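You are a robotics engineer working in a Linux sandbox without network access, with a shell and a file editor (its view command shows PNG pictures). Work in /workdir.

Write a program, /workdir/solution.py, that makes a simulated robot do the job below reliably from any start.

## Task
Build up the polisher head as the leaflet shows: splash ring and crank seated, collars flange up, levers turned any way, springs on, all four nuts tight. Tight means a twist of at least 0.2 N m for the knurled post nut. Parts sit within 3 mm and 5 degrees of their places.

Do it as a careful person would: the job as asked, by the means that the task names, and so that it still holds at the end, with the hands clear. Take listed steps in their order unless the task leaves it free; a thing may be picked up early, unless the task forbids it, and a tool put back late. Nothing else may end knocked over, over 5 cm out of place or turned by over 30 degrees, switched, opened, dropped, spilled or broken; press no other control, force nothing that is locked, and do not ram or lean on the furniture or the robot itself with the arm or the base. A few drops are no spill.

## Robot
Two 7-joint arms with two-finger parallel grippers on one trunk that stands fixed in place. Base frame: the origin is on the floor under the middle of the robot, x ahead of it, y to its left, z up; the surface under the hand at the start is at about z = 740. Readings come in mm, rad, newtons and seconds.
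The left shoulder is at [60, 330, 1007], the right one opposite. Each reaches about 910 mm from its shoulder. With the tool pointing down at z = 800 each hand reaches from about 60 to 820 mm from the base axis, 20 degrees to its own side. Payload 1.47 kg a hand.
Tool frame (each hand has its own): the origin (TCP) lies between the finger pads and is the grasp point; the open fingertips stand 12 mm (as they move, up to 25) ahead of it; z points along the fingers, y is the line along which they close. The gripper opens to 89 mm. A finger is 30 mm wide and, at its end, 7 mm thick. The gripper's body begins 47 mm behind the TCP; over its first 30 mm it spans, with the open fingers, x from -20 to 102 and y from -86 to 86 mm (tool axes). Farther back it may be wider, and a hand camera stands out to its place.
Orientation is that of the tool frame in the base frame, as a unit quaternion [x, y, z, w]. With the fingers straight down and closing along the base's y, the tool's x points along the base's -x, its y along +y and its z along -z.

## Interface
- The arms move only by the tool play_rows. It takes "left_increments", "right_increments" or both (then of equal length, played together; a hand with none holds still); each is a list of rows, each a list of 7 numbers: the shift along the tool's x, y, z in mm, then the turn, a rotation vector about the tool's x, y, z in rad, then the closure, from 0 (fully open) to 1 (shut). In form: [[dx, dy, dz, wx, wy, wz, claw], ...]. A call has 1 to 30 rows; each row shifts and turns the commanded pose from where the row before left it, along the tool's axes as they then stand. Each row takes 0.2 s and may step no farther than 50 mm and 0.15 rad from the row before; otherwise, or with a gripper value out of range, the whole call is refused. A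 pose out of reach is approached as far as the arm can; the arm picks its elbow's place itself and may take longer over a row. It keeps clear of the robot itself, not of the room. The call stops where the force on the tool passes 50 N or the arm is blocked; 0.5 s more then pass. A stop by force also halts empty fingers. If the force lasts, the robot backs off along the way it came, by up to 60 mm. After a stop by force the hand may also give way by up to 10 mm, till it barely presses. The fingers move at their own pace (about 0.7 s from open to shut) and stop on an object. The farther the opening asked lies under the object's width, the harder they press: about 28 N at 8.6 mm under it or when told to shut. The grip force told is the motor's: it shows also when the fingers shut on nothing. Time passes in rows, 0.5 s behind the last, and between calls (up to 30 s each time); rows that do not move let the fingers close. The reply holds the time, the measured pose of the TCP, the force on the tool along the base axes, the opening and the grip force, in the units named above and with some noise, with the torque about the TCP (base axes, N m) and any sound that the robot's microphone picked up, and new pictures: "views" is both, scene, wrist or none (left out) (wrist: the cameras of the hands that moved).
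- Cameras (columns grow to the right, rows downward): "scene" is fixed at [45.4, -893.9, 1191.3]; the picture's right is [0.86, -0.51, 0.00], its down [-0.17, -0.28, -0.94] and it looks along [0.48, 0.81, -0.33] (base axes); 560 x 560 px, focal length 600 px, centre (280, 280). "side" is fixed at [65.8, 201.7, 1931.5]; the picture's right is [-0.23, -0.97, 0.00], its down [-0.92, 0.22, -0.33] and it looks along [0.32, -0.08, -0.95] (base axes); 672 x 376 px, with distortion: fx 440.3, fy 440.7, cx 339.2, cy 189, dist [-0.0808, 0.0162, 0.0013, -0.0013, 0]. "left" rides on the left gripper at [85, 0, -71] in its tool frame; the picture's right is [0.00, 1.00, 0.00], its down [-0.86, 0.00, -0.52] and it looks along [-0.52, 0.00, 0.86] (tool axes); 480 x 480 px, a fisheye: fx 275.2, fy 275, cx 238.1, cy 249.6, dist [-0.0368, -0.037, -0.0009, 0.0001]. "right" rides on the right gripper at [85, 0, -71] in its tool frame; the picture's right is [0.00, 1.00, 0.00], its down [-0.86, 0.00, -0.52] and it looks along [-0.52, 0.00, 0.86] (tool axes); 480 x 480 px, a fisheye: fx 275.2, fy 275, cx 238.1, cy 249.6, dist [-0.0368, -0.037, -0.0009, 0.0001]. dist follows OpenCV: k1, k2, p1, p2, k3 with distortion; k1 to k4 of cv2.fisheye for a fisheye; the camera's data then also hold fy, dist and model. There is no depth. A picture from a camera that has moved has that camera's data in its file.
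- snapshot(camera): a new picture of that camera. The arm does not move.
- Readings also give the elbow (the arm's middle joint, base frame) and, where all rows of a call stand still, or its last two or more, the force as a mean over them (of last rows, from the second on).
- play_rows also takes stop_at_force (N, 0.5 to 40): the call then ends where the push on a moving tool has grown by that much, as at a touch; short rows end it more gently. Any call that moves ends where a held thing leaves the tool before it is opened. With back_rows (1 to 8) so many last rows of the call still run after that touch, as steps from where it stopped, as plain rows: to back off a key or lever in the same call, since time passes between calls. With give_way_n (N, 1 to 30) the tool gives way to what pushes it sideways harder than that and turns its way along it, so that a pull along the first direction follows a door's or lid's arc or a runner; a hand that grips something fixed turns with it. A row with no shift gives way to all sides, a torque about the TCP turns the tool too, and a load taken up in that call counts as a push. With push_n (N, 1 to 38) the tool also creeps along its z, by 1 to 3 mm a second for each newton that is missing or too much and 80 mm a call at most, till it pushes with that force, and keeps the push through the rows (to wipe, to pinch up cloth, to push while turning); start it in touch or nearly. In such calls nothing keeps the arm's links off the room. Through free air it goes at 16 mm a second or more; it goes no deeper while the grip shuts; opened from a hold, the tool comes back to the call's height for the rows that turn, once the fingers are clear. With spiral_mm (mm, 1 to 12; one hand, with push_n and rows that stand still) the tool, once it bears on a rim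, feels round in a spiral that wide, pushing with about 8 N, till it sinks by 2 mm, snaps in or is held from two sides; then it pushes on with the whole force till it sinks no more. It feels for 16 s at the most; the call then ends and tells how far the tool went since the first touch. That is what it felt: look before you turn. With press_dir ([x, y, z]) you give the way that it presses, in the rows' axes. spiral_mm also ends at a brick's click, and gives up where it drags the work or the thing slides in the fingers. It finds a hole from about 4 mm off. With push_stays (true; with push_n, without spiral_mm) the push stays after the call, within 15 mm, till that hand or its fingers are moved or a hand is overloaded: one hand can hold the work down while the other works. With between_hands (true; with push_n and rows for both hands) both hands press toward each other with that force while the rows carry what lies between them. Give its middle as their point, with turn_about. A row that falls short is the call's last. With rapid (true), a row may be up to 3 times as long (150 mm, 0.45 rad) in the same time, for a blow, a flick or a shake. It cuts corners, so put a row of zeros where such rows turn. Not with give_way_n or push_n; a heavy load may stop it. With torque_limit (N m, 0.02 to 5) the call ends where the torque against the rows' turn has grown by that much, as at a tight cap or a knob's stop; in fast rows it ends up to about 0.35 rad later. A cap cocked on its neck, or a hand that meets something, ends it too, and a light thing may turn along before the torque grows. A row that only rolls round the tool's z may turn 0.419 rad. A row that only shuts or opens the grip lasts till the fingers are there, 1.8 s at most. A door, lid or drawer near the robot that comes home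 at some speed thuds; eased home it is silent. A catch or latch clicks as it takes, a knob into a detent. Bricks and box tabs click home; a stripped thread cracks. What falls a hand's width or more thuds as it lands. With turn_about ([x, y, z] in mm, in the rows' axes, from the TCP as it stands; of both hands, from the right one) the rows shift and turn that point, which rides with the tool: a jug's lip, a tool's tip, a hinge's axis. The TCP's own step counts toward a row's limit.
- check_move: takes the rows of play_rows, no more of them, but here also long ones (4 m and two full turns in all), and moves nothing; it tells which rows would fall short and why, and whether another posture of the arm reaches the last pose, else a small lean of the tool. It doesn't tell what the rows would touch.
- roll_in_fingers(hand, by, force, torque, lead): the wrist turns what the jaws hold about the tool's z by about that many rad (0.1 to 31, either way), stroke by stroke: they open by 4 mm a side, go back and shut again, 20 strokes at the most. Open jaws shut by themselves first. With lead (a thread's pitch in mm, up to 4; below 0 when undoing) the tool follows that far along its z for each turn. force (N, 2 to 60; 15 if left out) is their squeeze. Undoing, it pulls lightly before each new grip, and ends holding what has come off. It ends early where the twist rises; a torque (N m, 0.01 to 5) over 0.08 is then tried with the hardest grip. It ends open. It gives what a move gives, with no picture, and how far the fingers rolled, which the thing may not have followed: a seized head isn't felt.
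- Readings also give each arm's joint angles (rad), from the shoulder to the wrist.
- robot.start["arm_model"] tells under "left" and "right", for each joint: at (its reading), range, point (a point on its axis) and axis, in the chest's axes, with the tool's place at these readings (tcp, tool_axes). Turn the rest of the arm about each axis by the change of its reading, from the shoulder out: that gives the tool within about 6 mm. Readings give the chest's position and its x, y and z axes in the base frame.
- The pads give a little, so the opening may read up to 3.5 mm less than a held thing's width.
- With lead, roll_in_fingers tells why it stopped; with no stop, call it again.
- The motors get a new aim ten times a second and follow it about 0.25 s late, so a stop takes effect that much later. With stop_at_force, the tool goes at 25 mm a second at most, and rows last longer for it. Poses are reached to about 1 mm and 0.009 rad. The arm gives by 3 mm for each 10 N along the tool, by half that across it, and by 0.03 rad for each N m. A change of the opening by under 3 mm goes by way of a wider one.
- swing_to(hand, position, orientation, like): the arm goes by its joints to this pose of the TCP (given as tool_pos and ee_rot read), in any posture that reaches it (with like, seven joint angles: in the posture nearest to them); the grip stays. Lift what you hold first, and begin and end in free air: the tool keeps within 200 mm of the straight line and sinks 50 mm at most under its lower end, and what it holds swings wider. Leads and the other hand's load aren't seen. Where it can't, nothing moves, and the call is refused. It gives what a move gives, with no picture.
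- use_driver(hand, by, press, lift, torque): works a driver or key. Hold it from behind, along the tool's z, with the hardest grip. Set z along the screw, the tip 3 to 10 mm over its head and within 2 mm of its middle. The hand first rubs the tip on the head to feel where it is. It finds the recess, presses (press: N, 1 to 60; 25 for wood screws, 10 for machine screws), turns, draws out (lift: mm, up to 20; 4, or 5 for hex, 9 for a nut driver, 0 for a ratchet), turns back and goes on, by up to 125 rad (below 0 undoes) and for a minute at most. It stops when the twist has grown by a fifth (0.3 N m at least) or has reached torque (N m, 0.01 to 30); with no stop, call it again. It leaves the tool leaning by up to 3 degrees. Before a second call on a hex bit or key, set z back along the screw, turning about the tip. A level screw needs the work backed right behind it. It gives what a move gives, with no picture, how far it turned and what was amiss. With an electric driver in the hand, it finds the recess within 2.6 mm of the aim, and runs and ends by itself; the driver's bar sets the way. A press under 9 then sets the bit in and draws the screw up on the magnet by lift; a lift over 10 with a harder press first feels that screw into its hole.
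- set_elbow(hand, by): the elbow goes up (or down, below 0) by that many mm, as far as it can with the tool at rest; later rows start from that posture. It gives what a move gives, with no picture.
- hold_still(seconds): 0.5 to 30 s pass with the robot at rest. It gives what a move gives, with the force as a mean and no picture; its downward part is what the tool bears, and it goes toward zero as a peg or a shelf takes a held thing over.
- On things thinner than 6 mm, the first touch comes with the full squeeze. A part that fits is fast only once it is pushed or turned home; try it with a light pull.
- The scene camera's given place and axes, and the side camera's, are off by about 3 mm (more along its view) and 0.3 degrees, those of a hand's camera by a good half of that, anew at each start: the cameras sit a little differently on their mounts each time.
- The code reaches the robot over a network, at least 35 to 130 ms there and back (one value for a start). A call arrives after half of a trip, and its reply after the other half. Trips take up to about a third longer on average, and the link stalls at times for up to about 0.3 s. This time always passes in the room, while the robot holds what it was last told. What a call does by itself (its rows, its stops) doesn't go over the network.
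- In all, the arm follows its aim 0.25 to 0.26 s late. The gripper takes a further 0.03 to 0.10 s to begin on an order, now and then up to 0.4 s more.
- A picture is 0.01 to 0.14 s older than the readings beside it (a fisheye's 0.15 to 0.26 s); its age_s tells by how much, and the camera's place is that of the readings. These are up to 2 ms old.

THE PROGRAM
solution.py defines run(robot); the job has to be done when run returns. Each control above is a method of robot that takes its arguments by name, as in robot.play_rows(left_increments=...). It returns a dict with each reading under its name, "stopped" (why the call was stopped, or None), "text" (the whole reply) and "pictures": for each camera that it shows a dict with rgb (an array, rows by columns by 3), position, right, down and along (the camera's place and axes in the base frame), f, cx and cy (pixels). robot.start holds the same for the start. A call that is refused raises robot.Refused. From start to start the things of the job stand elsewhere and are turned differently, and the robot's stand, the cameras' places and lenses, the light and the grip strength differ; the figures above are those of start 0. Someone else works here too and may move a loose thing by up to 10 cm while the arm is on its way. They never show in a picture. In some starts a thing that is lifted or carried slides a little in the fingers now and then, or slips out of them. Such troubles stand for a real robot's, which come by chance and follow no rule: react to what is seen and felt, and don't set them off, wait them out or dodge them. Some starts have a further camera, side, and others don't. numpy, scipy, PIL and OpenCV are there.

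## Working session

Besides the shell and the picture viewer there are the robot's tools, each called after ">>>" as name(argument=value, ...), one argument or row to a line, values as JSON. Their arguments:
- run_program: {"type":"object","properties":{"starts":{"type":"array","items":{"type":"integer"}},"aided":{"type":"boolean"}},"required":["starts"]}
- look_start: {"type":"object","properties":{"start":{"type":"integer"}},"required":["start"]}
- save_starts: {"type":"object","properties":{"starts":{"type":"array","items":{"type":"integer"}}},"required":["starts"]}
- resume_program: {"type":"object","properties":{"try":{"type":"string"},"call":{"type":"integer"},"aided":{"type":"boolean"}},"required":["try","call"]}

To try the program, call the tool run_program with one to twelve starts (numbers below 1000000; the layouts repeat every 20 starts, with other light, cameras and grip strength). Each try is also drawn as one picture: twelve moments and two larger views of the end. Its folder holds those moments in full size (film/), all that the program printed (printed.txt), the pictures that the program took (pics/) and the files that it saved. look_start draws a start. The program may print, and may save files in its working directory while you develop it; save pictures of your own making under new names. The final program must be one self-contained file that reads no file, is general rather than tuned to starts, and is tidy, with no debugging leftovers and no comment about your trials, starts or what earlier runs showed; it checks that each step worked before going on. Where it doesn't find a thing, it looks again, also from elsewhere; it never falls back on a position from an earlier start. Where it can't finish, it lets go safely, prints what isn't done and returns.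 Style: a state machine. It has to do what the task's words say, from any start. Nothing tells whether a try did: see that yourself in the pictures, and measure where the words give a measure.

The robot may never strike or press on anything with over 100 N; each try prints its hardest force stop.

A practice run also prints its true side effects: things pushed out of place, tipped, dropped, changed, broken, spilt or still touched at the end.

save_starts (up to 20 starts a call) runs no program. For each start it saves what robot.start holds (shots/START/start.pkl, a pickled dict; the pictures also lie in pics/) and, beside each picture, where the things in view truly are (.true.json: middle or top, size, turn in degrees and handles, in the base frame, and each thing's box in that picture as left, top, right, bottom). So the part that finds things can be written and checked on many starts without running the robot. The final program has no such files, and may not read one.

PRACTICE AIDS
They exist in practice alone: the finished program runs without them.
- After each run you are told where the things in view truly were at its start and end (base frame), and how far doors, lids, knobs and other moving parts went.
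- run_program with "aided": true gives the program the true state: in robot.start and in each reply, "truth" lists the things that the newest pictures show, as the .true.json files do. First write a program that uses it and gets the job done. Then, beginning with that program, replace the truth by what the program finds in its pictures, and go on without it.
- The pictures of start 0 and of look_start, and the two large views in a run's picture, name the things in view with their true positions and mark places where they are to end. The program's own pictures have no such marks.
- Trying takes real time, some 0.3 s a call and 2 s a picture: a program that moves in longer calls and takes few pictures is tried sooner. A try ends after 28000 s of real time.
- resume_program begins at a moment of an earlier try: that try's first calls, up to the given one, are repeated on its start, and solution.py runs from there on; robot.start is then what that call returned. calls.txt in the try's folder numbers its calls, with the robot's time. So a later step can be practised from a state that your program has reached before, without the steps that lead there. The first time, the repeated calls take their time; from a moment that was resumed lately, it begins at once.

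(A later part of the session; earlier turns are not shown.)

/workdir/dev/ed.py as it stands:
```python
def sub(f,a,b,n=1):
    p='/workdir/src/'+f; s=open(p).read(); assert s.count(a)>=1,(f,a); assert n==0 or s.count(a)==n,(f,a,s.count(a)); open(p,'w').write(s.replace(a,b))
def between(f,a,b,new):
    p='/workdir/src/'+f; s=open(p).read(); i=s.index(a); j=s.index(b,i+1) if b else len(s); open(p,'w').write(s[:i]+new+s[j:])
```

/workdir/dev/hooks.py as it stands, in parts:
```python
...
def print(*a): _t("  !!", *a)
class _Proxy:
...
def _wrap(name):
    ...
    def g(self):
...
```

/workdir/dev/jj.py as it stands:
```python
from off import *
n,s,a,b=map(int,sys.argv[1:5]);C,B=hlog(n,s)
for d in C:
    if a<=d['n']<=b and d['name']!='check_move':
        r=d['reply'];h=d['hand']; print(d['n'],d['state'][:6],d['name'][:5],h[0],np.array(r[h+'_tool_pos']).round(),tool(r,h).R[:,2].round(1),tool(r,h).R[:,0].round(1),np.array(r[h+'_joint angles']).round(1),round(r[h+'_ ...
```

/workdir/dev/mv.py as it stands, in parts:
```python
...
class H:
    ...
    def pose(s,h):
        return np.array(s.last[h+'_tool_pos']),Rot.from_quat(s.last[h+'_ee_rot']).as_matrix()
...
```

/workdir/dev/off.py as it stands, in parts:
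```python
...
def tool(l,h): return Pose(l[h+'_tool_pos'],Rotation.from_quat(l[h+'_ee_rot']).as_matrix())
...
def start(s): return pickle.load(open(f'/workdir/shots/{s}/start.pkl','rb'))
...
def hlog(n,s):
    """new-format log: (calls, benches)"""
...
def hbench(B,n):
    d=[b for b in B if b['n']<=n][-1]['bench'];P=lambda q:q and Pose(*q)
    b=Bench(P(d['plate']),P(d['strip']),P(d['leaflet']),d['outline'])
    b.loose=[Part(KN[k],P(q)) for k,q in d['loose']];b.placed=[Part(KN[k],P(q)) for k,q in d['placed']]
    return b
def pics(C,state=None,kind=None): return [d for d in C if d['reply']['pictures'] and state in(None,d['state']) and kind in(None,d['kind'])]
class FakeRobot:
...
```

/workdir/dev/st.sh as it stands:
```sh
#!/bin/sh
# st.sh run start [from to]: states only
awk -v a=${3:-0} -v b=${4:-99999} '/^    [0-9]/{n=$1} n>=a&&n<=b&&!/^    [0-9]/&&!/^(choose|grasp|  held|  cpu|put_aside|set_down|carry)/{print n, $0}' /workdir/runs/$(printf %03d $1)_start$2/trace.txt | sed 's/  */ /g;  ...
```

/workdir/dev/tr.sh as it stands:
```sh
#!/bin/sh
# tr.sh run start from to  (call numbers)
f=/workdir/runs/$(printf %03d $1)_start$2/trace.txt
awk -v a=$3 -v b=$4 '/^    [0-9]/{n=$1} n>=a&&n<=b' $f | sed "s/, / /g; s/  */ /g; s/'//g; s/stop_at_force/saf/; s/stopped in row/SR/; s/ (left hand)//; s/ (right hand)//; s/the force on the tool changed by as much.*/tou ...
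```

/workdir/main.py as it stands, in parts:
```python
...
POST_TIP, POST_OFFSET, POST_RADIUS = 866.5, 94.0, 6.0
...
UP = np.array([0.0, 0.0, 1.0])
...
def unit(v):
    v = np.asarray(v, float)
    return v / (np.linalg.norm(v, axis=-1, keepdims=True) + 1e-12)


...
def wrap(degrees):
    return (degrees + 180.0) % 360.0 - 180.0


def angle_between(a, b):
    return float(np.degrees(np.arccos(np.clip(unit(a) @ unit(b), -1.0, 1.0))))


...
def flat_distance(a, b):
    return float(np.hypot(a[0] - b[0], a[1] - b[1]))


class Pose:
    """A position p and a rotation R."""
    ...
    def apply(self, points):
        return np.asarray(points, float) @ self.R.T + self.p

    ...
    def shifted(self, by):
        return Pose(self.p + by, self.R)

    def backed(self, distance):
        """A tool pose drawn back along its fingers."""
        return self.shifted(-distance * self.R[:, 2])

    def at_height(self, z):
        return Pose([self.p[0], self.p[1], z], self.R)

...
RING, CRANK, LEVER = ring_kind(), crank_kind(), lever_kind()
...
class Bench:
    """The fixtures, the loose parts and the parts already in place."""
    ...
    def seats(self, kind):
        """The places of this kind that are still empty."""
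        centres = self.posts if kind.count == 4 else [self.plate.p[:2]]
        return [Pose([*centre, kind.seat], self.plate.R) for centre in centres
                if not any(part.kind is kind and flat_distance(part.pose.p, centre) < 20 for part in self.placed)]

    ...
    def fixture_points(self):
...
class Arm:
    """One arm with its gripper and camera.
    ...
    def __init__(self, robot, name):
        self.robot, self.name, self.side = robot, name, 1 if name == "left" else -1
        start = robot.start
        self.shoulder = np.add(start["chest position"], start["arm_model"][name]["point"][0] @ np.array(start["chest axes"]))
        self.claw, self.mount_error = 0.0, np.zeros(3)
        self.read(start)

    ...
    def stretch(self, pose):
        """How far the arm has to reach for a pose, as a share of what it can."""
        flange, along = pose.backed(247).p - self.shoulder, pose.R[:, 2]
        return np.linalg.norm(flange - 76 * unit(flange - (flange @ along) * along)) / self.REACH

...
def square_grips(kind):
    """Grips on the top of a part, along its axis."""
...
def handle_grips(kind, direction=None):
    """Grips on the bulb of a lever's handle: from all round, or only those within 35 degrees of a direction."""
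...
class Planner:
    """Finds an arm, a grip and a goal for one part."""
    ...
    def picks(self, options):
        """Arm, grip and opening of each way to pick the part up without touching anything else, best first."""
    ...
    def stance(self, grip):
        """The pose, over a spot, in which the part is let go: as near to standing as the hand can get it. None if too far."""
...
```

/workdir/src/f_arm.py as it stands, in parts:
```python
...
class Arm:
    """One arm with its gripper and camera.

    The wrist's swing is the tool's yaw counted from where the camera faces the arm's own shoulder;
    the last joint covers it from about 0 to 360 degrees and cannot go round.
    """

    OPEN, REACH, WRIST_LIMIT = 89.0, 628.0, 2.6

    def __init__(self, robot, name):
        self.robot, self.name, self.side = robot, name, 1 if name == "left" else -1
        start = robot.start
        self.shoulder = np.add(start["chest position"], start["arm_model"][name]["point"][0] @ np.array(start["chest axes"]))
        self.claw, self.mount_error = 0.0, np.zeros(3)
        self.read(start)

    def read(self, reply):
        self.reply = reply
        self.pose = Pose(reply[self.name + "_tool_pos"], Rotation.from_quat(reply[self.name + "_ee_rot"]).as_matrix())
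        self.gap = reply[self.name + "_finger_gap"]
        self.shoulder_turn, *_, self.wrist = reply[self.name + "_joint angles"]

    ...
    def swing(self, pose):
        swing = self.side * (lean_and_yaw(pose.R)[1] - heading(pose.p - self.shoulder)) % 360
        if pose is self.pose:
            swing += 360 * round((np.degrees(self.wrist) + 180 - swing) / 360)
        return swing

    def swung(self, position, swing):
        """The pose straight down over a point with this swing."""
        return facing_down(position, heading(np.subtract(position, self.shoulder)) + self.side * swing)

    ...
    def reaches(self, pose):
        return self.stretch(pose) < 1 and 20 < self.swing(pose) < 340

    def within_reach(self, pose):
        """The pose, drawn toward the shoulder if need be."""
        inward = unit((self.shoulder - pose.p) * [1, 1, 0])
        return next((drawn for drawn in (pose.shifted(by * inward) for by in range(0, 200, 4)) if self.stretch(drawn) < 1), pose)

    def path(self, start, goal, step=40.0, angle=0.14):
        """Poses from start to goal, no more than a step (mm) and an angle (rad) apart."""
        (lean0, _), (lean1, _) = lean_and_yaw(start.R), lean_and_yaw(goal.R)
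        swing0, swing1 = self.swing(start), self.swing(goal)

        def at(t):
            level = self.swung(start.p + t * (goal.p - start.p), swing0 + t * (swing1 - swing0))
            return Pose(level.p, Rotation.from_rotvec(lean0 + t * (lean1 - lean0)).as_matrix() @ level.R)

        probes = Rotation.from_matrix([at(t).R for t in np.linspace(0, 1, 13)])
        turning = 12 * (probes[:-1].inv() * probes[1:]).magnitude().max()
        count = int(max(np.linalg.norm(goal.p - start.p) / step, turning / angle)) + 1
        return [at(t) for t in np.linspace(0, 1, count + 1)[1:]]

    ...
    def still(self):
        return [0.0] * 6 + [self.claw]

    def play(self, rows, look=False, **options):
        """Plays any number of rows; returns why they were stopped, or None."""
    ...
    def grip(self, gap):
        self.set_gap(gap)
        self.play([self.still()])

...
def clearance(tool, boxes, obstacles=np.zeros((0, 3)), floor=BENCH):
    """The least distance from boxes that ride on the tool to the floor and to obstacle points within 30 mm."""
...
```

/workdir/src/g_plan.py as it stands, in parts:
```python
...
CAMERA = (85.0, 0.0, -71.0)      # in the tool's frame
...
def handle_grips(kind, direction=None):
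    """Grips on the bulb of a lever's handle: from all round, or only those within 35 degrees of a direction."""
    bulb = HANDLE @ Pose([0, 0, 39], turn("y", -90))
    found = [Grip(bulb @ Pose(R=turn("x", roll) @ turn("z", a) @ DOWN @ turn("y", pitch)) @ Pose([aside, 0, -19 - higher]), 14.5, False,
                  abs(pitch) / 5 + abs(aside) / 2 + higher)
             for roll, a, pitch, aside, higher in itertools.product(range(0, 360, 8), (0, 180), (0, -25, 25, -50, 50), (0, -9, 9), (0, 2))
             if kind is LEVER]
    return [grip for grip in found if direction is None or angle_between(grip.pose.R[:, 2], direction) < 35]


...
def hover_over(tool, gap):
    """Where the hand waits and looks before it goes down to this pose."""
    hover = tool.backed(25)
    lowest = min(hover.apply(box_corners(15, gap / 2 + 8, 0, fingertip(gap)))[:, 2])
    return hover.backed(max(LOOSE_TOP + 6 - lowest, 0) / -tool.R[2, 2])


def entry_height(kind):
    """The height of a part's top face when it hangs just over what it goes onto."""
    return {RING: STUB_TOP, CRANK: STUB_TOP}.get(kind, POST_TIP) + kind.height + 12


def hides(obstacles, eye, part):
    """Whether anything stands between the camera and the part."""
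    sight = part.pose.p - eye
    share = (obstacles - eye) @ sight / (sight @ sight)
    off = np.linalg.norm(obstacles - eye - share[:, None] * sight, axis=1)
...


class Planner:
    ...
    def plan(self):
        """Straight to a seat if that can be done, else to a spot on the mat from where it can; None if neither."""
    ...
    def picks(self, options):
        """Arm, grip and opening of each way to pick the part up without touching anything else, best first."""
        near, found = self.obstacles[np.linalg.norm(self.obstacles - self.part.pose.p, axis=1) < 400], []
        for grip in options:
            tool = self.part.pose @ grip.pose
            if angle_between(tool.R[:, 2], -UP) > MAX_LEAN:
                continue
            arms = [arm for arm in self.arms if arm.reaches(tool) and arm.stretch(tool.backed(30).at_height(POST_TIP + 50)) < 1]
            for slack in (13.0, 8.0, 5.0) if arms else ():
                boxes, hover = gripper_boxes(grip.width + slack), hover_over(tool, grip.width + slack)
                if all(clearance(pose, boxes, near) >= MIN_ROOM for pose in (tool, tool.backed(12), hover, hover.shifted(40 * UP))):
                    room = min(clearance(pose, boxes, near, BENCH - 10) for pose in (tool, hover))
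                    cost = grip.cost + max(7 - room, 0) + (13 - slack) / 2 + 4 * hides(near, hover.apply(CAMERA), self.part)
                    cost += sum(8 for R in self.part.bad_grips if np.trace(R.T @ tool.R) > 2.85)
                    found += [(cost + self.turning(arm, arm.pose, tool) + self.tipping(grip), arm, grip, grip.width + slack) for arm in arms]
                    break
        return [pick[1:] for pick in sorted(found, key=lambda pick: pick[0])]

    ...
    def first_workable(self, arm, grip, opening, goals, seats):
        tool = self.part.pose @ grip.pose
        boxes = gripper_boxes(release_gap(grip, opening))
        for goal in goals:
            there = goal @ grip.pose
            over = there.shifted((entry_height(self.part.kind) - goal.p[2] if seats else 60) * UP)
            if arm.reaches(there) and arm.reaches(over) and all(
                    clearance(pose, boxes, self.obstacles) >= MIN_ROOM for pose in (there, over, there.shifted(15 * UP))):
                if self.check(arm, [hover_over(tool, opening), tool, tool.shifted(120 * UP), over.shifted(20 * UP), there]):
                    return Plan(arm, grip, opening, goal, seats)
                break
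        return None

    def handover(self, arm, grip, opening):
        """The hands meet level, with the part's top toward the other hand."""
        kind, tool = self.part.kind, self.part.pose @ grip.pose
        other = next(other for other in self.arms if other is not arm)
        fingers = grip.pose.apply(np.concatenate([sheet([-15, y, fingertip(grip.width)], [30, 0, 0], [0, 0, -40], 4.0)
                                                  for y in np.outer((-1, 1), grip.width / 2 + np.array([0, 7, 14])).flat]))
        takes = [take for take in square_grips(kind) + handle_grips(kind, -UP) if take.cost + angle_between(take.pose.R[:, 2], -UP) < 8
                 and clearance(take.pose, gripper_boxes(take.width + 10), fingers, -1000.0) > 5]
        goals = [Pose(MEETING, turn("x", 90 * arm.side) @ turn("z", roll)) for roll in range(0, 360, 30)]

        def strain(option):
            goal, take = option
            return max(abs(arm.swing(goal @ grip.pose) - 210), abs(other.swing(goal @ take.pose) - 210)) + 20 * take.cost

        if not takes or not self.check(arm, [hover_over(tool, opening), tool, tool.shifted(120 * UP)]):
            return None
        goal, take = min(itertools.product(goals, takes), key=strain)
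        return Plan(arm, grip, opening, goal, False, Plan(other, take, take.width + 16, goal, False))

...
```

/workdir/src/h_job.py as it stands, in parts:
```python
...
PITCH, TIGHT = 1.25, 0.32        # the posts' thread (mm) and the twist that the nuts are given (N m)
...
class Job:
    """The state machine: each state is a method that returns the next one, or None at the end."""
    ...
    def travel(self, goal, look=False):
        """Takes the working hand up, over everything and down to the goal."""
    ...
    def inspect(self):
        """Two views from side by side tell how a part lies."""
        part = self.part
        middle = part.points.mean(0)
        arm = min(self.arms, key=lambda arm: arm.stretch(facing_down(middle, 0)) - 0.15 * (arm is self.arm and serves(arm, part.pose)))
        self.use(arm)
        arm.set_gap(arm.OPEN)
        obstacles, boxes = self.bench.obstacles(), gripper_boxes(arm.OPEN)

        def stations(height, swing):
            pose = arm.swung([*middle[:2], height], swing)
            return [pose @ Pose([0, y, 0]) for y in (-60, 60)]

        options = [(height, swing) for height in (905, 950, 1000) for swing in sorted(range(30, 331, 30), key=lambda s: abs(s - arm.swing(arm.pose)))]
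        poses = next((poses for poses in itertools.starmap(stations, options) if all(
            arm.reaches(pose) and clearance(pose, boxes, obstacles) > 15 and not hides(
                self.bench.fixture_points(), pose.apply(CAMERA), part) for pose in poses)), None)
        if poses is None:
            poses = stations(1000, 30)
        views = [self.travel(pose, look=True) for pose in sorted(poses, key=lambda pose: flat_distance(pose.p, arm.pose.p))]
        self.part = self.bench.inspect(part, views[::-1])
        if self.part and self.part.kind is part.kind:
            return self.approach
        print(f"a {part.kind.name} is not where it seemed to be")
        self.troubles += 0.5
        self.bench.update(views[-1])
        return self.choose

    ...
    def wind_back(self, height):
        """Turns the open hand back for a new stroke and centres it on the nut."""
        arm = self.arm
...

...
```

```bash
cd /workdir/dev && cat > t22.py <<'E'
from off import *
C,B=hlog(20,15)
for d in C:
    if d['n'] in (215,218): print(d['n'],d['name'],d['reply']['text'][:700].replace('\n',' | '))
st=start(15)
for k in ('range','at'): print(k,st['arm_model']['right'][k])
E
python t22.py; sh st.sh 20 15 245 320 120 | grep -v -E 'let_go|seat|in place'; python jj.py 20 15 213 219 | cut -c1-150
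```

```text
215 check_move every row is in reach
218 play_rows clock: 492.8 | left_tool_pos: [331.0, 558.6, 1027.0] | left_ee_rot: [0.904, -0.428, 0.002, -0.001] | left_wrist_force: [0.1, 0.2, -1.2] | left_wrist_torque: [-0.01, -0.02, -0.02] | left_finger_gap: 44.6 | left_finger_force: 0.2 | left_joint angles: [-0.656, -0.424, -0.04, 2.281, -0.014, 1.281, -1.573] | left_elbow: [4.6, 288.4, 1294.2] | right_tool_pos: [258.0, -340.1, 803.6] | right_ee_rot: [0.924, -0.383, 0.002, 0.002] | right_wrist_force: [0.2, -0.5, -0.3] | right_wrist_torque: [0.04, 0.01, 0.01] | right_finger_gap: 33.9 | right_finger_force: 0.1 | right_joint angles: [-0.298, -0.782, 0.422, 3.163, 0.424, 0.761, 0.48] | right_elbow: [-98.0, -262.7, 1251.1] | right hand out of reach, approached as far as the arm can: row 2
range [[-3.05433, 3.05433], [-2.02458, 2.05949], [-3.05433, 3.05433], [-0.05236, 3.15905], [-3.05433, 3.05433], [-1.65806, 3.10669], [-3.05433, 3.05433]]
at [1.26048, -0.78679, -0.71646, 2.2225, -0.4845, 1.56696, -2.4302]
249 inspect 550s spring [ 259.4 -339.7 758 ] tilt 0 yaw 0 f1.0
251 approach 555s spring [ 258.7 -339.4 758 ] tilt 0 yaw 0 f1.0
255 !! grasp: the fingers met something on the way to a spring
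255 recover 560s spring [ 258.4 -339.1 758 ] tilt 0 yaw 0 f1.0
260 inspect 567s spring [ 258.4 -339.1 758 ] tilt 0 yaw 0 f2.0
262 approach 570s spring [ 258.7 -338.8 758 ] tilt 0 yaw 0 f2.0
266 !! grasp: the fingers met something on the way to a spring
266 recover 576s spring [ 258.7 -339.4 758 ] tilt 0 yaw 0 f2.0
271 inspect 583s spring [ 258.7 -339.4 758 ] tilt 0 yaw 0 f3.0
273 approach 587s spring [ 258.4 -339.2 758 ] tilt 0 yaw 0 f3.0
284 inspect 608s nut [ 424.3 -432.2 756 ] tilt 0 yaw 0 f0.0
286 approach 613s nut [ 423.9 -431.7 756 ] tilt 0 yaw 0 f0.0
297 run_down 635s nut [516.6 63.8 869 ] tilt 0 yaw 60 f0.0
213 inspec play_ r [ 309. -309.  902.] [ 0.  0. -1.] [ 0.5 -0.9 -0. ] [-0.1 -0.8  0.2  2.9  0.1  1.   1.1] 1255 88.9
214 inspec play_ r [ 205. -366.  907.] [ 0. -0. -1.] [ 0.5 -0.9  0. ] [-0.2 -1.4 -0.   3.1 -0.   1.4  0.9] 1119 88.9
216 approa play_ r [ 257. -340.  805.] [-0.  0. -1.] [ 0.7 -0.7 -0. ] [-0.3 -0.8  0.4  3.2  0.4  0.8  0.5] 1245 33.9
217 grasp play_ r [ 258. -340.  805.] [ 0. -0. -1.] [ 0.7 -0.7  0. ] [-0.3 -0.8  0.4  3.2  0.4  0.8  0.5] 1247 33.9
218 grasp play_ r [ 258. -340.  804.] [ 0. -0. -1.] [ 0.7 -0.7  0. ] [-0.3 -0.8  0.4  3.2  0.4  0.8  0.5] 1251 33.9
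219 recove play_ r [ 258. -340.  804.] [ 0. -0. -1.] [ 0.7 -0.7  0. ] [-0.3 -0.8  0.4  3.2  0.4  0.8  0.5] 1247 33.9
```

```bash
cd /workdir/dev && cat > t22.py <<'E'
from off import *
rows=[]
for f in sorted(glob.glob('/workdir/runs/020_start*')):
    s=int(f.split('start')[1]); C,B=hlog(20,s)
    st=start(s); arms={h:Arm(FakeRobot(st),h) for h in ('left','right')}
    for d in C:
        if d['name']=='check_move': continue
        h=d['hand'];r=d['reply'];p=tool(r,h);j=r[h+'_joint angles']
        rows.append((arms[h].stretch(p),j[3],flat_distance(p.p,arms[h].shoulder),p.p[2],angle_between(p.R[:,2],-UP),j[1],j[5],'out of reach' in r['text']))
R=np.array(rows)
for a,b in zip(np.arange(0.1,1.05,0.03),np.arange(0.13,1.08,0.03)):
    m=(R[:,0]>=a)&(R[:,0]<b)
    if m.any() and (a<0.45 or a>0.88): print('%.2f'%a,m.sum(),'j4 %.2f..%.2f'%(R[m,1].min(),R[m,1].max()),'j2 %.2f'%R[m,5].min(),'j6 %.2f'%R[m,6].min(),'oor',int(R[m,7].sum()))
print(R[R[:,7]>0].round(2)[:40:3])
E
python t22.py; sh tr.sh 20 15 272 284 150
```

```text
0.19 25 j4 3.08..3.16 j2 -1.22 j6 0.28 oor 3
0.22 25 j4 3.08..3.13 j2 -0.91 j6 0.41 oor 0
0.25 42 j4 2.99..3.08 j2 -1.36 j6 0.40 oor 0
0.28 45 j4 2.88..3.01 j2 -1.24 j6 0.16 oor 0
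0.31 71 j4 2.86..2.95 j2 -1.09 j6 0.05 oor 0
0.34 96 j4 2.80..2.89 j2 -0.93 j6 0.14 oor 0
0.37 81 j4 2.70..2.83 j2 -1.09 j6 0.39 oor 0
0.40 120 j4 2.63..2.77 j2 -0.83 j6 0.35 oor 0
0.43 81 j4 2.53..2.70 j2 -1.22 j6 0.27 oor 0
0.91 165 j4 1.23..1.39 j2 -1.17 j6 0.93 oor 0
0.94 100 j4 1.06..1.26 j2 0.67 j6 1.05 oor 0
0.97 208 j4 0.91..1.10 j2 0.69 j6 1.15 oor 0
1.00 8 j4 0.78..0.84 j2 0.78 j6 1.55 oor 0
1.03 50 j4 0.31..0.53 j2 0.99 j6 1.64 oor 25
[[  1.03   0.37 686.99 980.1    0.26   1.08   1.72   1.  ]
 [  1.03   0.39 687.95 976.4    0.34   1.09   1.72   1.  ]
 [  1.03   0.46 679.57 999.     0.16   0.99   1.7    1.  ]
 [  0.21   3.16 198.49 803.2    0.36  -0.78   0.75   1.  ]
 [  0.75   1.92 533.44 880.6    0.62  -0.3    0.92   1.  ]
 [  1.03   0.44 688.17 977.     0.23   1.03   1.67   1.  ]
 [  1.03   0.4  686.37 978.4    0.46   1.05   1.7    1.  ]
 [  1.03   0.4  679.78 999.7    0.32   1.01   1.72   1.  ]
 [  1.03   0.44 679.12 998.8    0.     1.     1.71   1.  ]
 [  1.03   0.39 687.97 977.1    0.11   1.06   1.7    1.  ]]
 272 585s r n5 [261.1 -280.3 906.3] F [0.1 -0.4 -0.6] Tz 0.03 g 88.5 j1 -0.2 j-0.1 PIC 
 273 587s r n5 [255.7 -398.5 903.9] F [-0.2 0.7 -0.5] Tz 0.0 g 88.5 j1 -0.5 j-0.4 PIC 
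approach 587s spring [ 258.4 -339.2 758. ] tilt 0 yaw 0 f3.0
 275 591s r n12 [257.5 -341.2 806.1] F [1.2 0.2 0.2] Tz 0.03 g 34.5 j1 0.7 j-0.1 PIC 
 plan right seat [ 328.4 -124. 853. ] tilt 0 open 34.0 square True
grasp 591s spring [ 258. -339.2 758. ] tilt 0 yaw 0 f3.0
 276 592s r n2 [258.2 -339.0 806.1] F [-0.7 1.1 -0.1] Tz -0.03 g 34.5 j1 0.7 j-0.1 
 277 594s r n8 {saf: 6.0} [258.6 -338.9 768.0] F [1.1 -0.5 0.4] Tz 0.0 g 34.5 j1 0.8 j-0.0 
 278 595s r n1 [258.7 -338.9 768.1] F [0.4 0.6 -0.3] Tz 0.03 g 20.8 j1 0.8 j-0.0 
 279 597s r n4 [258.5 -338.6 789.9] F [-0.3 -1.3 -0.7] Tz -0.01 g 20.8 j1 0.8 j-0.1 
carry 597s spring [ 258. -339.2 758. ] tilt 0 yaw 0 f3.0
 280 601s r n18 [327.9 -122.1 906.1] F [-0.4 -0.1 -0.3] Tz -0.03 g 20.8 j1 1.7 j-0.4 PIC 
 held [-0.7 0. 10.1] d [-0.7 0. 0.1] [-0.2 -0.1 -0.3]
seat 601s spring [ 258. -339.2 758. ] tilt 0 yaw 0 f3.0
 281 602s r n2 [328.3 -123.8 906.1] F [0.8 -0.2 1.1] Tz 0.02 g 20.8 j1 1.7 j-0.4 
 282 606s r n16 {saf: 6.0} [328.2 -123.4 863.0] F [-0.6 0.4 0.1] Tz 0.02 g 20.8 j1 1.8 j-0.4 SR 16: touch
let_go 606s spring [ 328.4 -124. 853. ] tilt 0 yaw 45 f3.0
 283 607s r n1 [328.2 -123.4 863.0] F [-0.5 0.5 0.0] Tz 0.03 g 33.5 j1 1.8 j-0.4 
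 284 608s r n5 [328.1 -123.5 906.7] F [0.7 0.6 -0.5] Tz 0.01 g 33.5 j1 1.7 j-0.4 PIC 
 !! the spring is in place
choose 608s 
inspect 608s nut [ 424.3 -432.2 756. ] tilt 0 yaw 0 f0.0
```

```bash
cd /workdir/dev && cat t18.py; cat ed.py; cat build.sh; cat > t22.py <<'E'
from off import *
C,B=hlog(20,3)
st=start(3); arms=[Arm(FakeRobot(st),h) for h in ('right','left')]
for n in (180,185):
    b=hbench(B,n); print(n,[(p.kind.name,p.pose.p.round().tolist()) for p in b.loose if flat_distance(p.pose.p,(390,-183))<130], b.plate.p, len(b.seats(LEVER)), b.seats(LEVER)[0].p)
    part=min(b.loose,key=lambda p:flat_distance(p.pose.p,(390,-183))); print(part.pose.p,part.pose.tilt,part.pose.yaw)
    P=Planner(b,arms,part,lambda a:None)
    sq=P.picks(square_grips(LEVER)); hg=P.picks(handle_grips(LEVER))
    print(len(sq),len(hg),sum(P.stance(g) is not None for a,g,o in hg),[(a.name,round(angle_between(g.pose.R[:,2],-UP))) for a,g,o in hg[:10]])
E
python t22.py
```

```text
from off import *
import time
r=FakeRobot(start(15)); arms=[Arm(r,'right'),Arm(r,'left')]
for s,n in ((15,160),(13,340)):
    C,B=hlog(14,s)
    b=hbench(B,n)
    p=[p for p in b.loose if p.pose.tilt>100][0]
    t=time.time();pl=Planner(b,arms,p).plan()
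    print(time.time()-t,p.pose.p,p.pose.tilt,pl and (pl.arm.name,pl.opening,pl.grip.width,(p.pose@pl.grip.pose).R[:,2],(p.pose@pl.grip.pose).p,pl.goal.p,(pl.goal@pl.grip.pose).R[:,0],(pl.goal@pl.taker.grip.pose).R[:,0],pl.taker.grip.width))
def sub(f,a,b,n=1):
    p='/workdir/src/'+f; s=open(p).read(); assert s.count(a)>=1,(f,a); assert n==0 or s.count(a)==n,(f,a,s.count(a)); open(p,'w').write(s.replace(a,b))
def between(f,a,b,new):
    p='/workdir/src/'+f; s=open(p).read(); i=s.index(a); j=s.index(b,i+1) if b else len(s); open(p,'w').write(s[:i]+new+s[j:])
cd /workdir; cat src/*.py > main.py; cat main.py dev/hooks.py $1 > solution.py
180 [('nut', [377.0, -259.0, 756.0]), ('nut', [463.0, -247.0, 756.0]), ('lever', [391.0, -183.0, 761.0])] [472.72 -30.04 786.  ] 1 [ 378.51 -123.83  835.  ]
[ 390.64 -182.7   761.5 ] 16.070978041413074 176.06353974156994
0 0 0 []
185 [('nut', [376.0, -259.0, 756.0]), ('nut', [464.0, -247.0, 756.0]), ('lever', [391.0, -183.0, 760.0])] [472.72 -30.04 786.  ] 1 [ 378.51 -123.83  835.  ]
[ 390.72 -182.56  759.92] 13.000000000496355 176.8782149622897
0 4 4 [('left', 18), ('right', 18), ('right', 18), ('left', 18)]
```

```bash
cd /workdir/dev && sh tr.sh 20 19 236 275 150 | grep -v -E '^choose'
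```

```text
 236 559s r n4 [327.8 -346.1 788.7] F [-0.1 -1.0 -0.2] Tz 0.0 g 21.0 j1 -0.2 j2.0 
carry 559s spring [ 326.8 -348.2 758. ] tilt 0 yaw 0 f0.0
 237 564s r n21 [375.4 66.1 906.3] F [-0.5 0.6 -0.7] Tz 0.0 g 21.0 j1 0.3 j2.1 PIC 
 held [1.4 0. 9.2] d [ 1.4 0. -0.8] [0.3 0. 0. ]
seat 564s spring [ 326.8 -348.2 758. ] tilt 0 yaw 0 f0.0
 238 565s r n2 [376.9 65.7 905.6] F [0.0 -0.5 -0.8] Tz 0.03 g 21.0 j1 0.3 j2.0 
 239 569s r n16 {saf: 6.0} [376.4 65.8 862.2] F [-0.3 0.2 1.1] Tz 0.03 g 21.0 j1 0.4 j2.1 SR 16: touch
let_go 569s spring [377.5 64.3 853. ] tilt 0 yaw 60 f0.0
 240 570s r n1 [376.0 65.7 861.9] F [0.7 1.4 0.1] Tz 0.0 g 34.0 j1 0.4 j2.1 
 241 571s r n5 [377.7 67.2 907.2] F [0.3 0.5 -0.2] Tz 0.02 g 34.0 j1 0.3 j2.0 PIC 
 !! the spring is in place
inspect 571s spring [319.6 54.4 758. ] tilt 0 yaw 0 f0.0
 242 573s r n3 [373.3 80.1 903.8] F [0.9 0.3 -0.6] Tz 0.01 g 88.7 j1 0.4 j2.2 PIC 
 243 574s r n5 [264.4 25.7 905.0] F [-0.7 0.3 0.0] Tz 0.01 g 88.7 j1 0.4 j2.1 PIC 
approach 574s spring [319.2 54.9 758. ] tilt 0 yaw 0 f0.0
 244 584s r n17 [330.5 -523.3 1025.2] F [0.7 0.3 0.3] Tz -0.02 g 88.7 j1 -0.4 j2.2 
 246 589s l n19 [304.5 51.8 810.7] F [-1.1 0.7 0.2] Tz 0.04 g 33.9 j1 -0.3 j-1.7 PIC 
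 plan left MAT [306.9 120.6 758. ] tilt 0 open 34.0 square False
 cpu 6.0
grasp 589s spring [319.1 53.8 758. ] tilt 0 yaw 0 f0.0
 247 590s l n2 [305.2 49.8 810.9] F [0.3 -0.4 -0.1] Tz 0.0 g 33.9 j1 -0.3 j-1.7 
 248 592s l n9 {saf: 6.0} [317.8 54.1 768.6] F [0.0 -0.5 0.8] Tz -0.01 g 33.9 j1 -1.0 j-1.7 
 249 594s l n1 [317.6 54.0 768.6] F [-1.1 0.7 0.3] Tz 0.01 g 20.2 j1 -1.0 j-1.7 
 250 595s l n4 [311.6 51.7 790.2] F [0.2 0.1 0.0] Tz 0.01 g 20.2 j1 -0.7 j-1.6 
carry 595s spring [319.1 53.8 758. ] tilt 0 yaw 0 f0.0
 251 597s l n9 [306.4 119.3 812.7] F [0.7 0.4 -0.3] Tz 0.0 g 20.2 j1 0.0 j-2.0 PIC 
 held [ 2. 0. 10.5] d [-0.4 0. -1.3] [ 0. 0.1 -0.1]
set_down 597s spring [319.1 53.8 758. ] tilt 0 yaw 0 f0.0
 252 600s l n8 {saf: 6.0} [306.2 119.7 776.6] F [-0.4 0.3 1.6] Tz 0.0 g 20.0 j1 -0.3 j-1.7 SR 8: touch
 !! set_down: the spot on the mat is not free
recover 600s spring [319.1 53.8 758. ] tilt 0 yaw 0 f0.0
 253 601s l n3 [306.1 119.5 776.6] F [-0.1 0.5 -0.2] Tz 0.01 g 20.0 j1 -0.3 j-1.7 
 254 604s l n13 [305.2 120.2 917.9] F [-0.2 1.3 -0.4] Tz 0.03 g 20.0 j1 0.3 j-2.1 
put_aside 604s spring [319.1 53.8 758. ] tilt 0 yaw 0 f0.0
carry 604s spring [319.1 53.8 758. ] tilt 0 yaw 0 f0.0
 255 606s l n5 [306.1 121.1 814.3] F [0.6 0.3 -0.3] Tz 0.0 g 20.0 j1 0.1 j-1.9 PIC 
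 held [ 2.5 0.2 17. ] d [0. 0.2 5.2] [-2.4 18. 1.2]
set_down 606s spring [319.1 53.8 758. ] tilt 0 yaw 0 f0.0
 256 608s l n7 {saf: 6.0} [305.4 119.9 779.1] F [0.9 0.1 -0.8] Tz 0.03 g 20.0 j1 -0.3 j-1.7 
 257 610s l n4 {saf: 3.0} [307.3 120.1 776.3] F [-0.1 -0.5 0.5] Tz 0.01 g 20.0 j1 -0.3 j-1.7 SR 4: touch
 258 611s l n1 [307.2 120.1 776.2] F [0.5 0.2 0.3] Tz -0.03 g 29.2 j1 -0.3 j-1.7 
 259 612s l n6 [295.1 117.2 810.6] F [-0.5 0.2 0.7] Tz 0.01 g 29.2 j1 0.1 j-1.9 
inspect 612s spring [310.2 121. 758. ] tilt 0 yaw -1 f0.5
 260 614s l n7 [290.7 177.2 902.9] F [-0.8 0.3 -0.9] Tz -0.01 g 88.7 j1 0.3 j-2.3 PIC 
 261 616s l n5 [330.6 65.2 904.9] F [-0.3 -0.1 0.2] Tz 0.01 g 88.7 j1 0.3 j-2.1 PIC 
approach 616s spring [310. 120.5 758. ] tilt 0 yaw 0 f0.5
 262 620s l n15 [330.4 559.5 1022.7] F [0.5 0.4 0.1] Tz -0.04 g 88.7 j1 -0.4 j-1.9 
 264 625s r n23 [311.7 122.1 804.5] F [0.1 0.1 0.1] Tz 0.01 g 34.5 j1 0.5 j2.6 PIC 
 plan right seat [ 377.2 -123.7 853. ] tilt 0 open 34.0 square True
grasp 625s spring [309.5 122. 758. ] tilt 0 yaw 0 f0.5
 265 626s r n2 [309.5 121.3 804.8] F [0.5 0.3 0.3] Tz 0.03 g 34.5 j1 0.5 j2.6 
 266 629s r n8 {saf: 6.0} [308.6 121.4 768.5] F [0.2 -0.5 0.7] Tz -0.04 g 34.5 j1 0.5 j2.7 
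 267 630s r n1 [308.7 121.3 768.2] F [0.0 0.3 -0.6] Tz 0.0 g 20.9 j1 0.5 j2.7 
 268 631s r n4 [308.4 121.5 790.0] F [0.7 0.0 -0.2] Tz -0.03 g 20.9 j1 0.5 j2.7 
carry 631s spring [309.5 122. 758. ] tilt 0 yaw 0 f0.5
 269 635s r n16 [377.5 -127.0 905.5] F [-0.1 -0.2 0.3] Tz 0.02 g 20.9 j1 0.1 j2.0 PIC 
 held [-0.5 0. 10.2] d [-0.5 0. 0.2] [-0.1 -0.1 -0. ]
seat 635s spring [309.5 122. 758. ] tilt 0 yaw 0 f0.5
 270 636s r n2 [377.6 -124.5 905.5] F [-0.6 0.0 -0.1] Tz 0.05 g 20.9 j1 0.1 j2.0 
 271 640s r n16 {saf: 6.0} [377.6 -122.5 863.1] F [0.7 -2.5 1.1] Tz -0.02 g 20.9 j1 0.1 j2.1 SR 16: touch
let_go 640s spring [ 377.2 -123.7 853. ] tilt 0 yaw -15 f0.5
 272 641s r n1 [377.5 -121.6 862.8] F [0.4 -0.1 0.1] Tz 0.03 g 33.9 j1 0.1 j2.1 
 273 642s r n5 [376.1 -121.0 906.9] F [-0.2 -0.6 0.6] Tz 0.02 g 33.9 j1 0.1 j2.1 PIC 
 !! the spring is in place
inspect 642s nut [ 700.9 -227.9 756. ] tilt 0 yaw 0 f0.0
 274 645s r n10 [667.2 -183.3 899.5] F [-0.4 -0.1 -0.4] Tz -0.01 g 88.9 j1 0.1 j2.8 PIC 
 275 647s r n5 [737.0 -276.4 908.5] F [0.0 -0.3 -0.3] Tz 0.01 g 88.9 j1 -0.0 j2.6 PIC 
approach 647s nut [ 701.6 -227. 756. ] tilt 0 yaw 0 f0.0
```

```bash
cd /workdir/dev && cat > e1.py <<'E'
from ed import *
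sub('f_arm.py','''        swing0, swing1 = self.swing(start), self.swing(goal)

''','''        swing0, swing1 = self.swing(start), self.swing(goal)
        if abs(wrap(swing1 - swing0)) < 15:
            swing1 = swing0 + wrap(swing1 - swing0)

''')
sub('f_arm.py','89.0, 628.0, 2.6','89.0, 636.0, 2.6')
sub('f_arm.py','return self.stretch(pose) < 1 and 20 < self.swing(pose) < 340','return 0.22 < self.stretch(pose) < 1 and 20 < self.swing(pose) < 340')
sub('g_plan.py','''arms = [arm for arm in self.arms if arm.reaches(tool) and arm.stretch(tool.backed(30).at_height(POST_TIP + 50)) < 1]''',
'''arms = [arm for arm in self.arms if arm.reaches(tool) and arm.reaches(tool.backed(45))]''')
sub('g_plan.py','''[hover_over(tool, opening), tool, tool.shifted(120 * UP), over.shifted(20 * UP), there]''','''pick_route(arm, tool, opening) + [over, there]''')
sub('g_plan.py','''[hover_over(tool, opening), tool, tool.shifted(120 * UP)]''','''pick_route(arm, tool, opening)''')
sub('g_plan.py','''def entry_height(kind):''','''def pick_route(arm, tool, gap):
    return [hover_over(tool, gap), tool, arm.within_reach(tool.shifted(120 * UP))]


def entry_height(kind):''')
sub('g_plan.py','''(0, -25, 25, -50, 50), (0, -9, 9), (0, 2))''','''(0, -12, 12, -25, 25, -50, 50), (0, -9, 9), (0, 2))''')
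between('h_job.py','''        def stations(height, swing):''','''        views = [self.travel(pose, look=True) for pose in sorted(poses''','''        def stations(inward, height, swing):
            pose = arm.swung([*middle[:2], height], swing).shifted(inward * unit((arm.shoulder - middle) * [1, 1, 0]))
            return [arm.within_reach(pose @ Pose([0, y, 0])) for y in (-60, 60)]

        swings = sorted(range(30, 331, 30), key=lambda swing: abs(swing - arm.swing(arm.pose)))
        options = itertools.starmap(stations, itertools.product((0, 50, 100), (905, 950, 1000), swings))
        poses = next((poses for poses in options if all(
            arm.reaches(pose) and clearance(pose, boxes, obstacles) > 15 and not hides(
                self.bench.fixture_points(), pose.apply(CAMERA), part) for pose in poses)), stations(100, 1000, 30))
''')
E
python e1.py; cat > x3.py <<'E'

# ---- tightening experiment
_SHORT = __SHORT__
_seats = Bench.seats
_run0 = run
def _tighten(self):
    arm = self.arm; h = arm.name
    def yaw():
        T = [t for t in arm.reply.get("truth", []) if "nut" in t["name"] and flat_distance(t["centre"], arm.pose.p) < 10]
        return T and (T[0].get("yaw"), T[0]["centre"][2])
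    height = arm.pose.p[2]
    arm.grip(0)
    out = []
    for i in range(22):
        arm.play([[0, 0, 0.01, 0, 0, 0.06, arm.claw]] * 2, look=i % 3 == 0)
        out.append("%.2f" % arm.reply[h + "_wrist_torque"][2] + (f"{yaw()}" if i % 3 == 0 else ""))
    print("steps", arm.reply[h + "_finger_force"], " ".join(out))
    out = []
    for i in range(6):
        arm.read(self.robot.hold_still(seconds=0.5)); out.append("%.2f" % arm.reply[h + "_wrist_torque"][2])
    print("held", " ".join(out))
    self.wind_back(height)
    for rate in (0.03, 0.1):
        out = []
        for lim in (0.2, 0.23, 0.26, 0.29, 0.32, 0.36, 0.4):
            arm.grip(0); w = arm.wrist
            s = arm.play([[0, 0, 0, 0, 0, rate, arm.claw]] * int(0.5 / rate), torque_limit=lim, look=True)
            out.append("%.2f:%s@%.2f,%.2f%s" % (lim, "S" if s else "-", abs(arm.wrist - w), arm.reply[h + "_wrist_torque"][2], yaw()))
            arm.grip(self.plan.opening)
        print("limits", rate, " ".join(out))
        self.wind_back(height)
    for tq in (0.22, 0.26, 0.3):
        arm.read(self.robot.roll_in_fingers(hand=arm.name, by=1.5, force=15, torque=tq, lead=PITCH))
        print("rif", tq, arm.reply["stopped"], arm.reply["fingers rolled"], arm.reply["strokes"])
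        self.wind_back(height)
    arm.play([arm.still()], look=True); print("end", yaw())
    return self.let_go
_roll = Arm.roll
def run(robot):
    if any(np.linalg.norm(np.subtract(robot.start["left_tool_pos"], p)) < 2 for p in _SHORT):
        def seats(self, kind):
            keep = sorted(self.posts, key=lambda p: p[1])[:2]
            return [s for s in _seats(self, kind) if kind.count == 4 and any(flat_distance(s.p, k) < 20 for k in keep)]
        Bench.seats = seats; Job.tighten = _tighten; _wrap("tighten")
        Arm.roll = lambda self, a, adv=0.0, **o: _roll(self, a, adv, **({"torque_limit": 0.13} if o else {}))
    _run0(robot)
E
python - <<'E'
from off import *
P=[start(s)['left_tool_pos'] for s in (11,16,10,15)]
s=open('x3.py').read().replace('__SHORT__',str(P)); open('x3.py','w').write(s); print(P,[start(s)['left_tool_pos'] for s in (1,3)])
C,B=hlog(20,11)
for d in pics(C)[-3:]: print([t for t in d['reply']['truth'] if 'nut' in t['name']])
E
sh build.sh dev/x3.py
```

```text
[[450.4, 283.6, 1036.6], [439.5, 144.9, 1001.0], [442.9, 134.6, 1010.7], [460.4, 48.0, 1012.3]] [[384.1, 76.6, 1100.3], [448.5, 114.6, 999.2]]
[{'name': 'knurled post nut', 'centre': [421.0, -433.0, 748.0], 'size': [27.0, 27.0, 16.0], 'yaw': -18.0, 'tilt': 0, 'foot_top_z': [740.0, 756.0]}, {'name': 'knurled post nut', 'centre': [566.0, -24.0, 861.0], 'size': [27.0, 27.0, 16.0], 'yaw': -106.0, 'tilt': 0, 'foot_top_z': [853.0, 869.0]}]
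[{'name': 'knurled post nut', 'centre': [378.0, -24.0, 885.0], 'size': [27.0, 27.0, 16.0], 'yaw': 41.0, 'tilt': 0, 'foot_top_z': [877.0, 893.0]}, {'name': 'knurled post nut', 'centre': [566.0, -24.0, 861.0], 'size': [27.0, 27.0, 16.0], 'yaw': -106.0, 'tilt': 0, 'foot_top_z': [853.0, 869.0]}]
[{'name': 'knurled post nut', 'centre': [378.0, -24.0, 861.0], 'size': [27.0, 27.0, 16.0], 'yaw': 15.0, 'tilt': 0, 'foot_top_z': [853.0, 869.0]}, {'name': 'knurled post nut', 'centre': [566.0, -24.0, 861.0], 'size': [27.0, 27.0, 16.0], 'yaw': -106.0, 'tilt': 0, 'foot_top_z': [853.0, 869.0]}]
```

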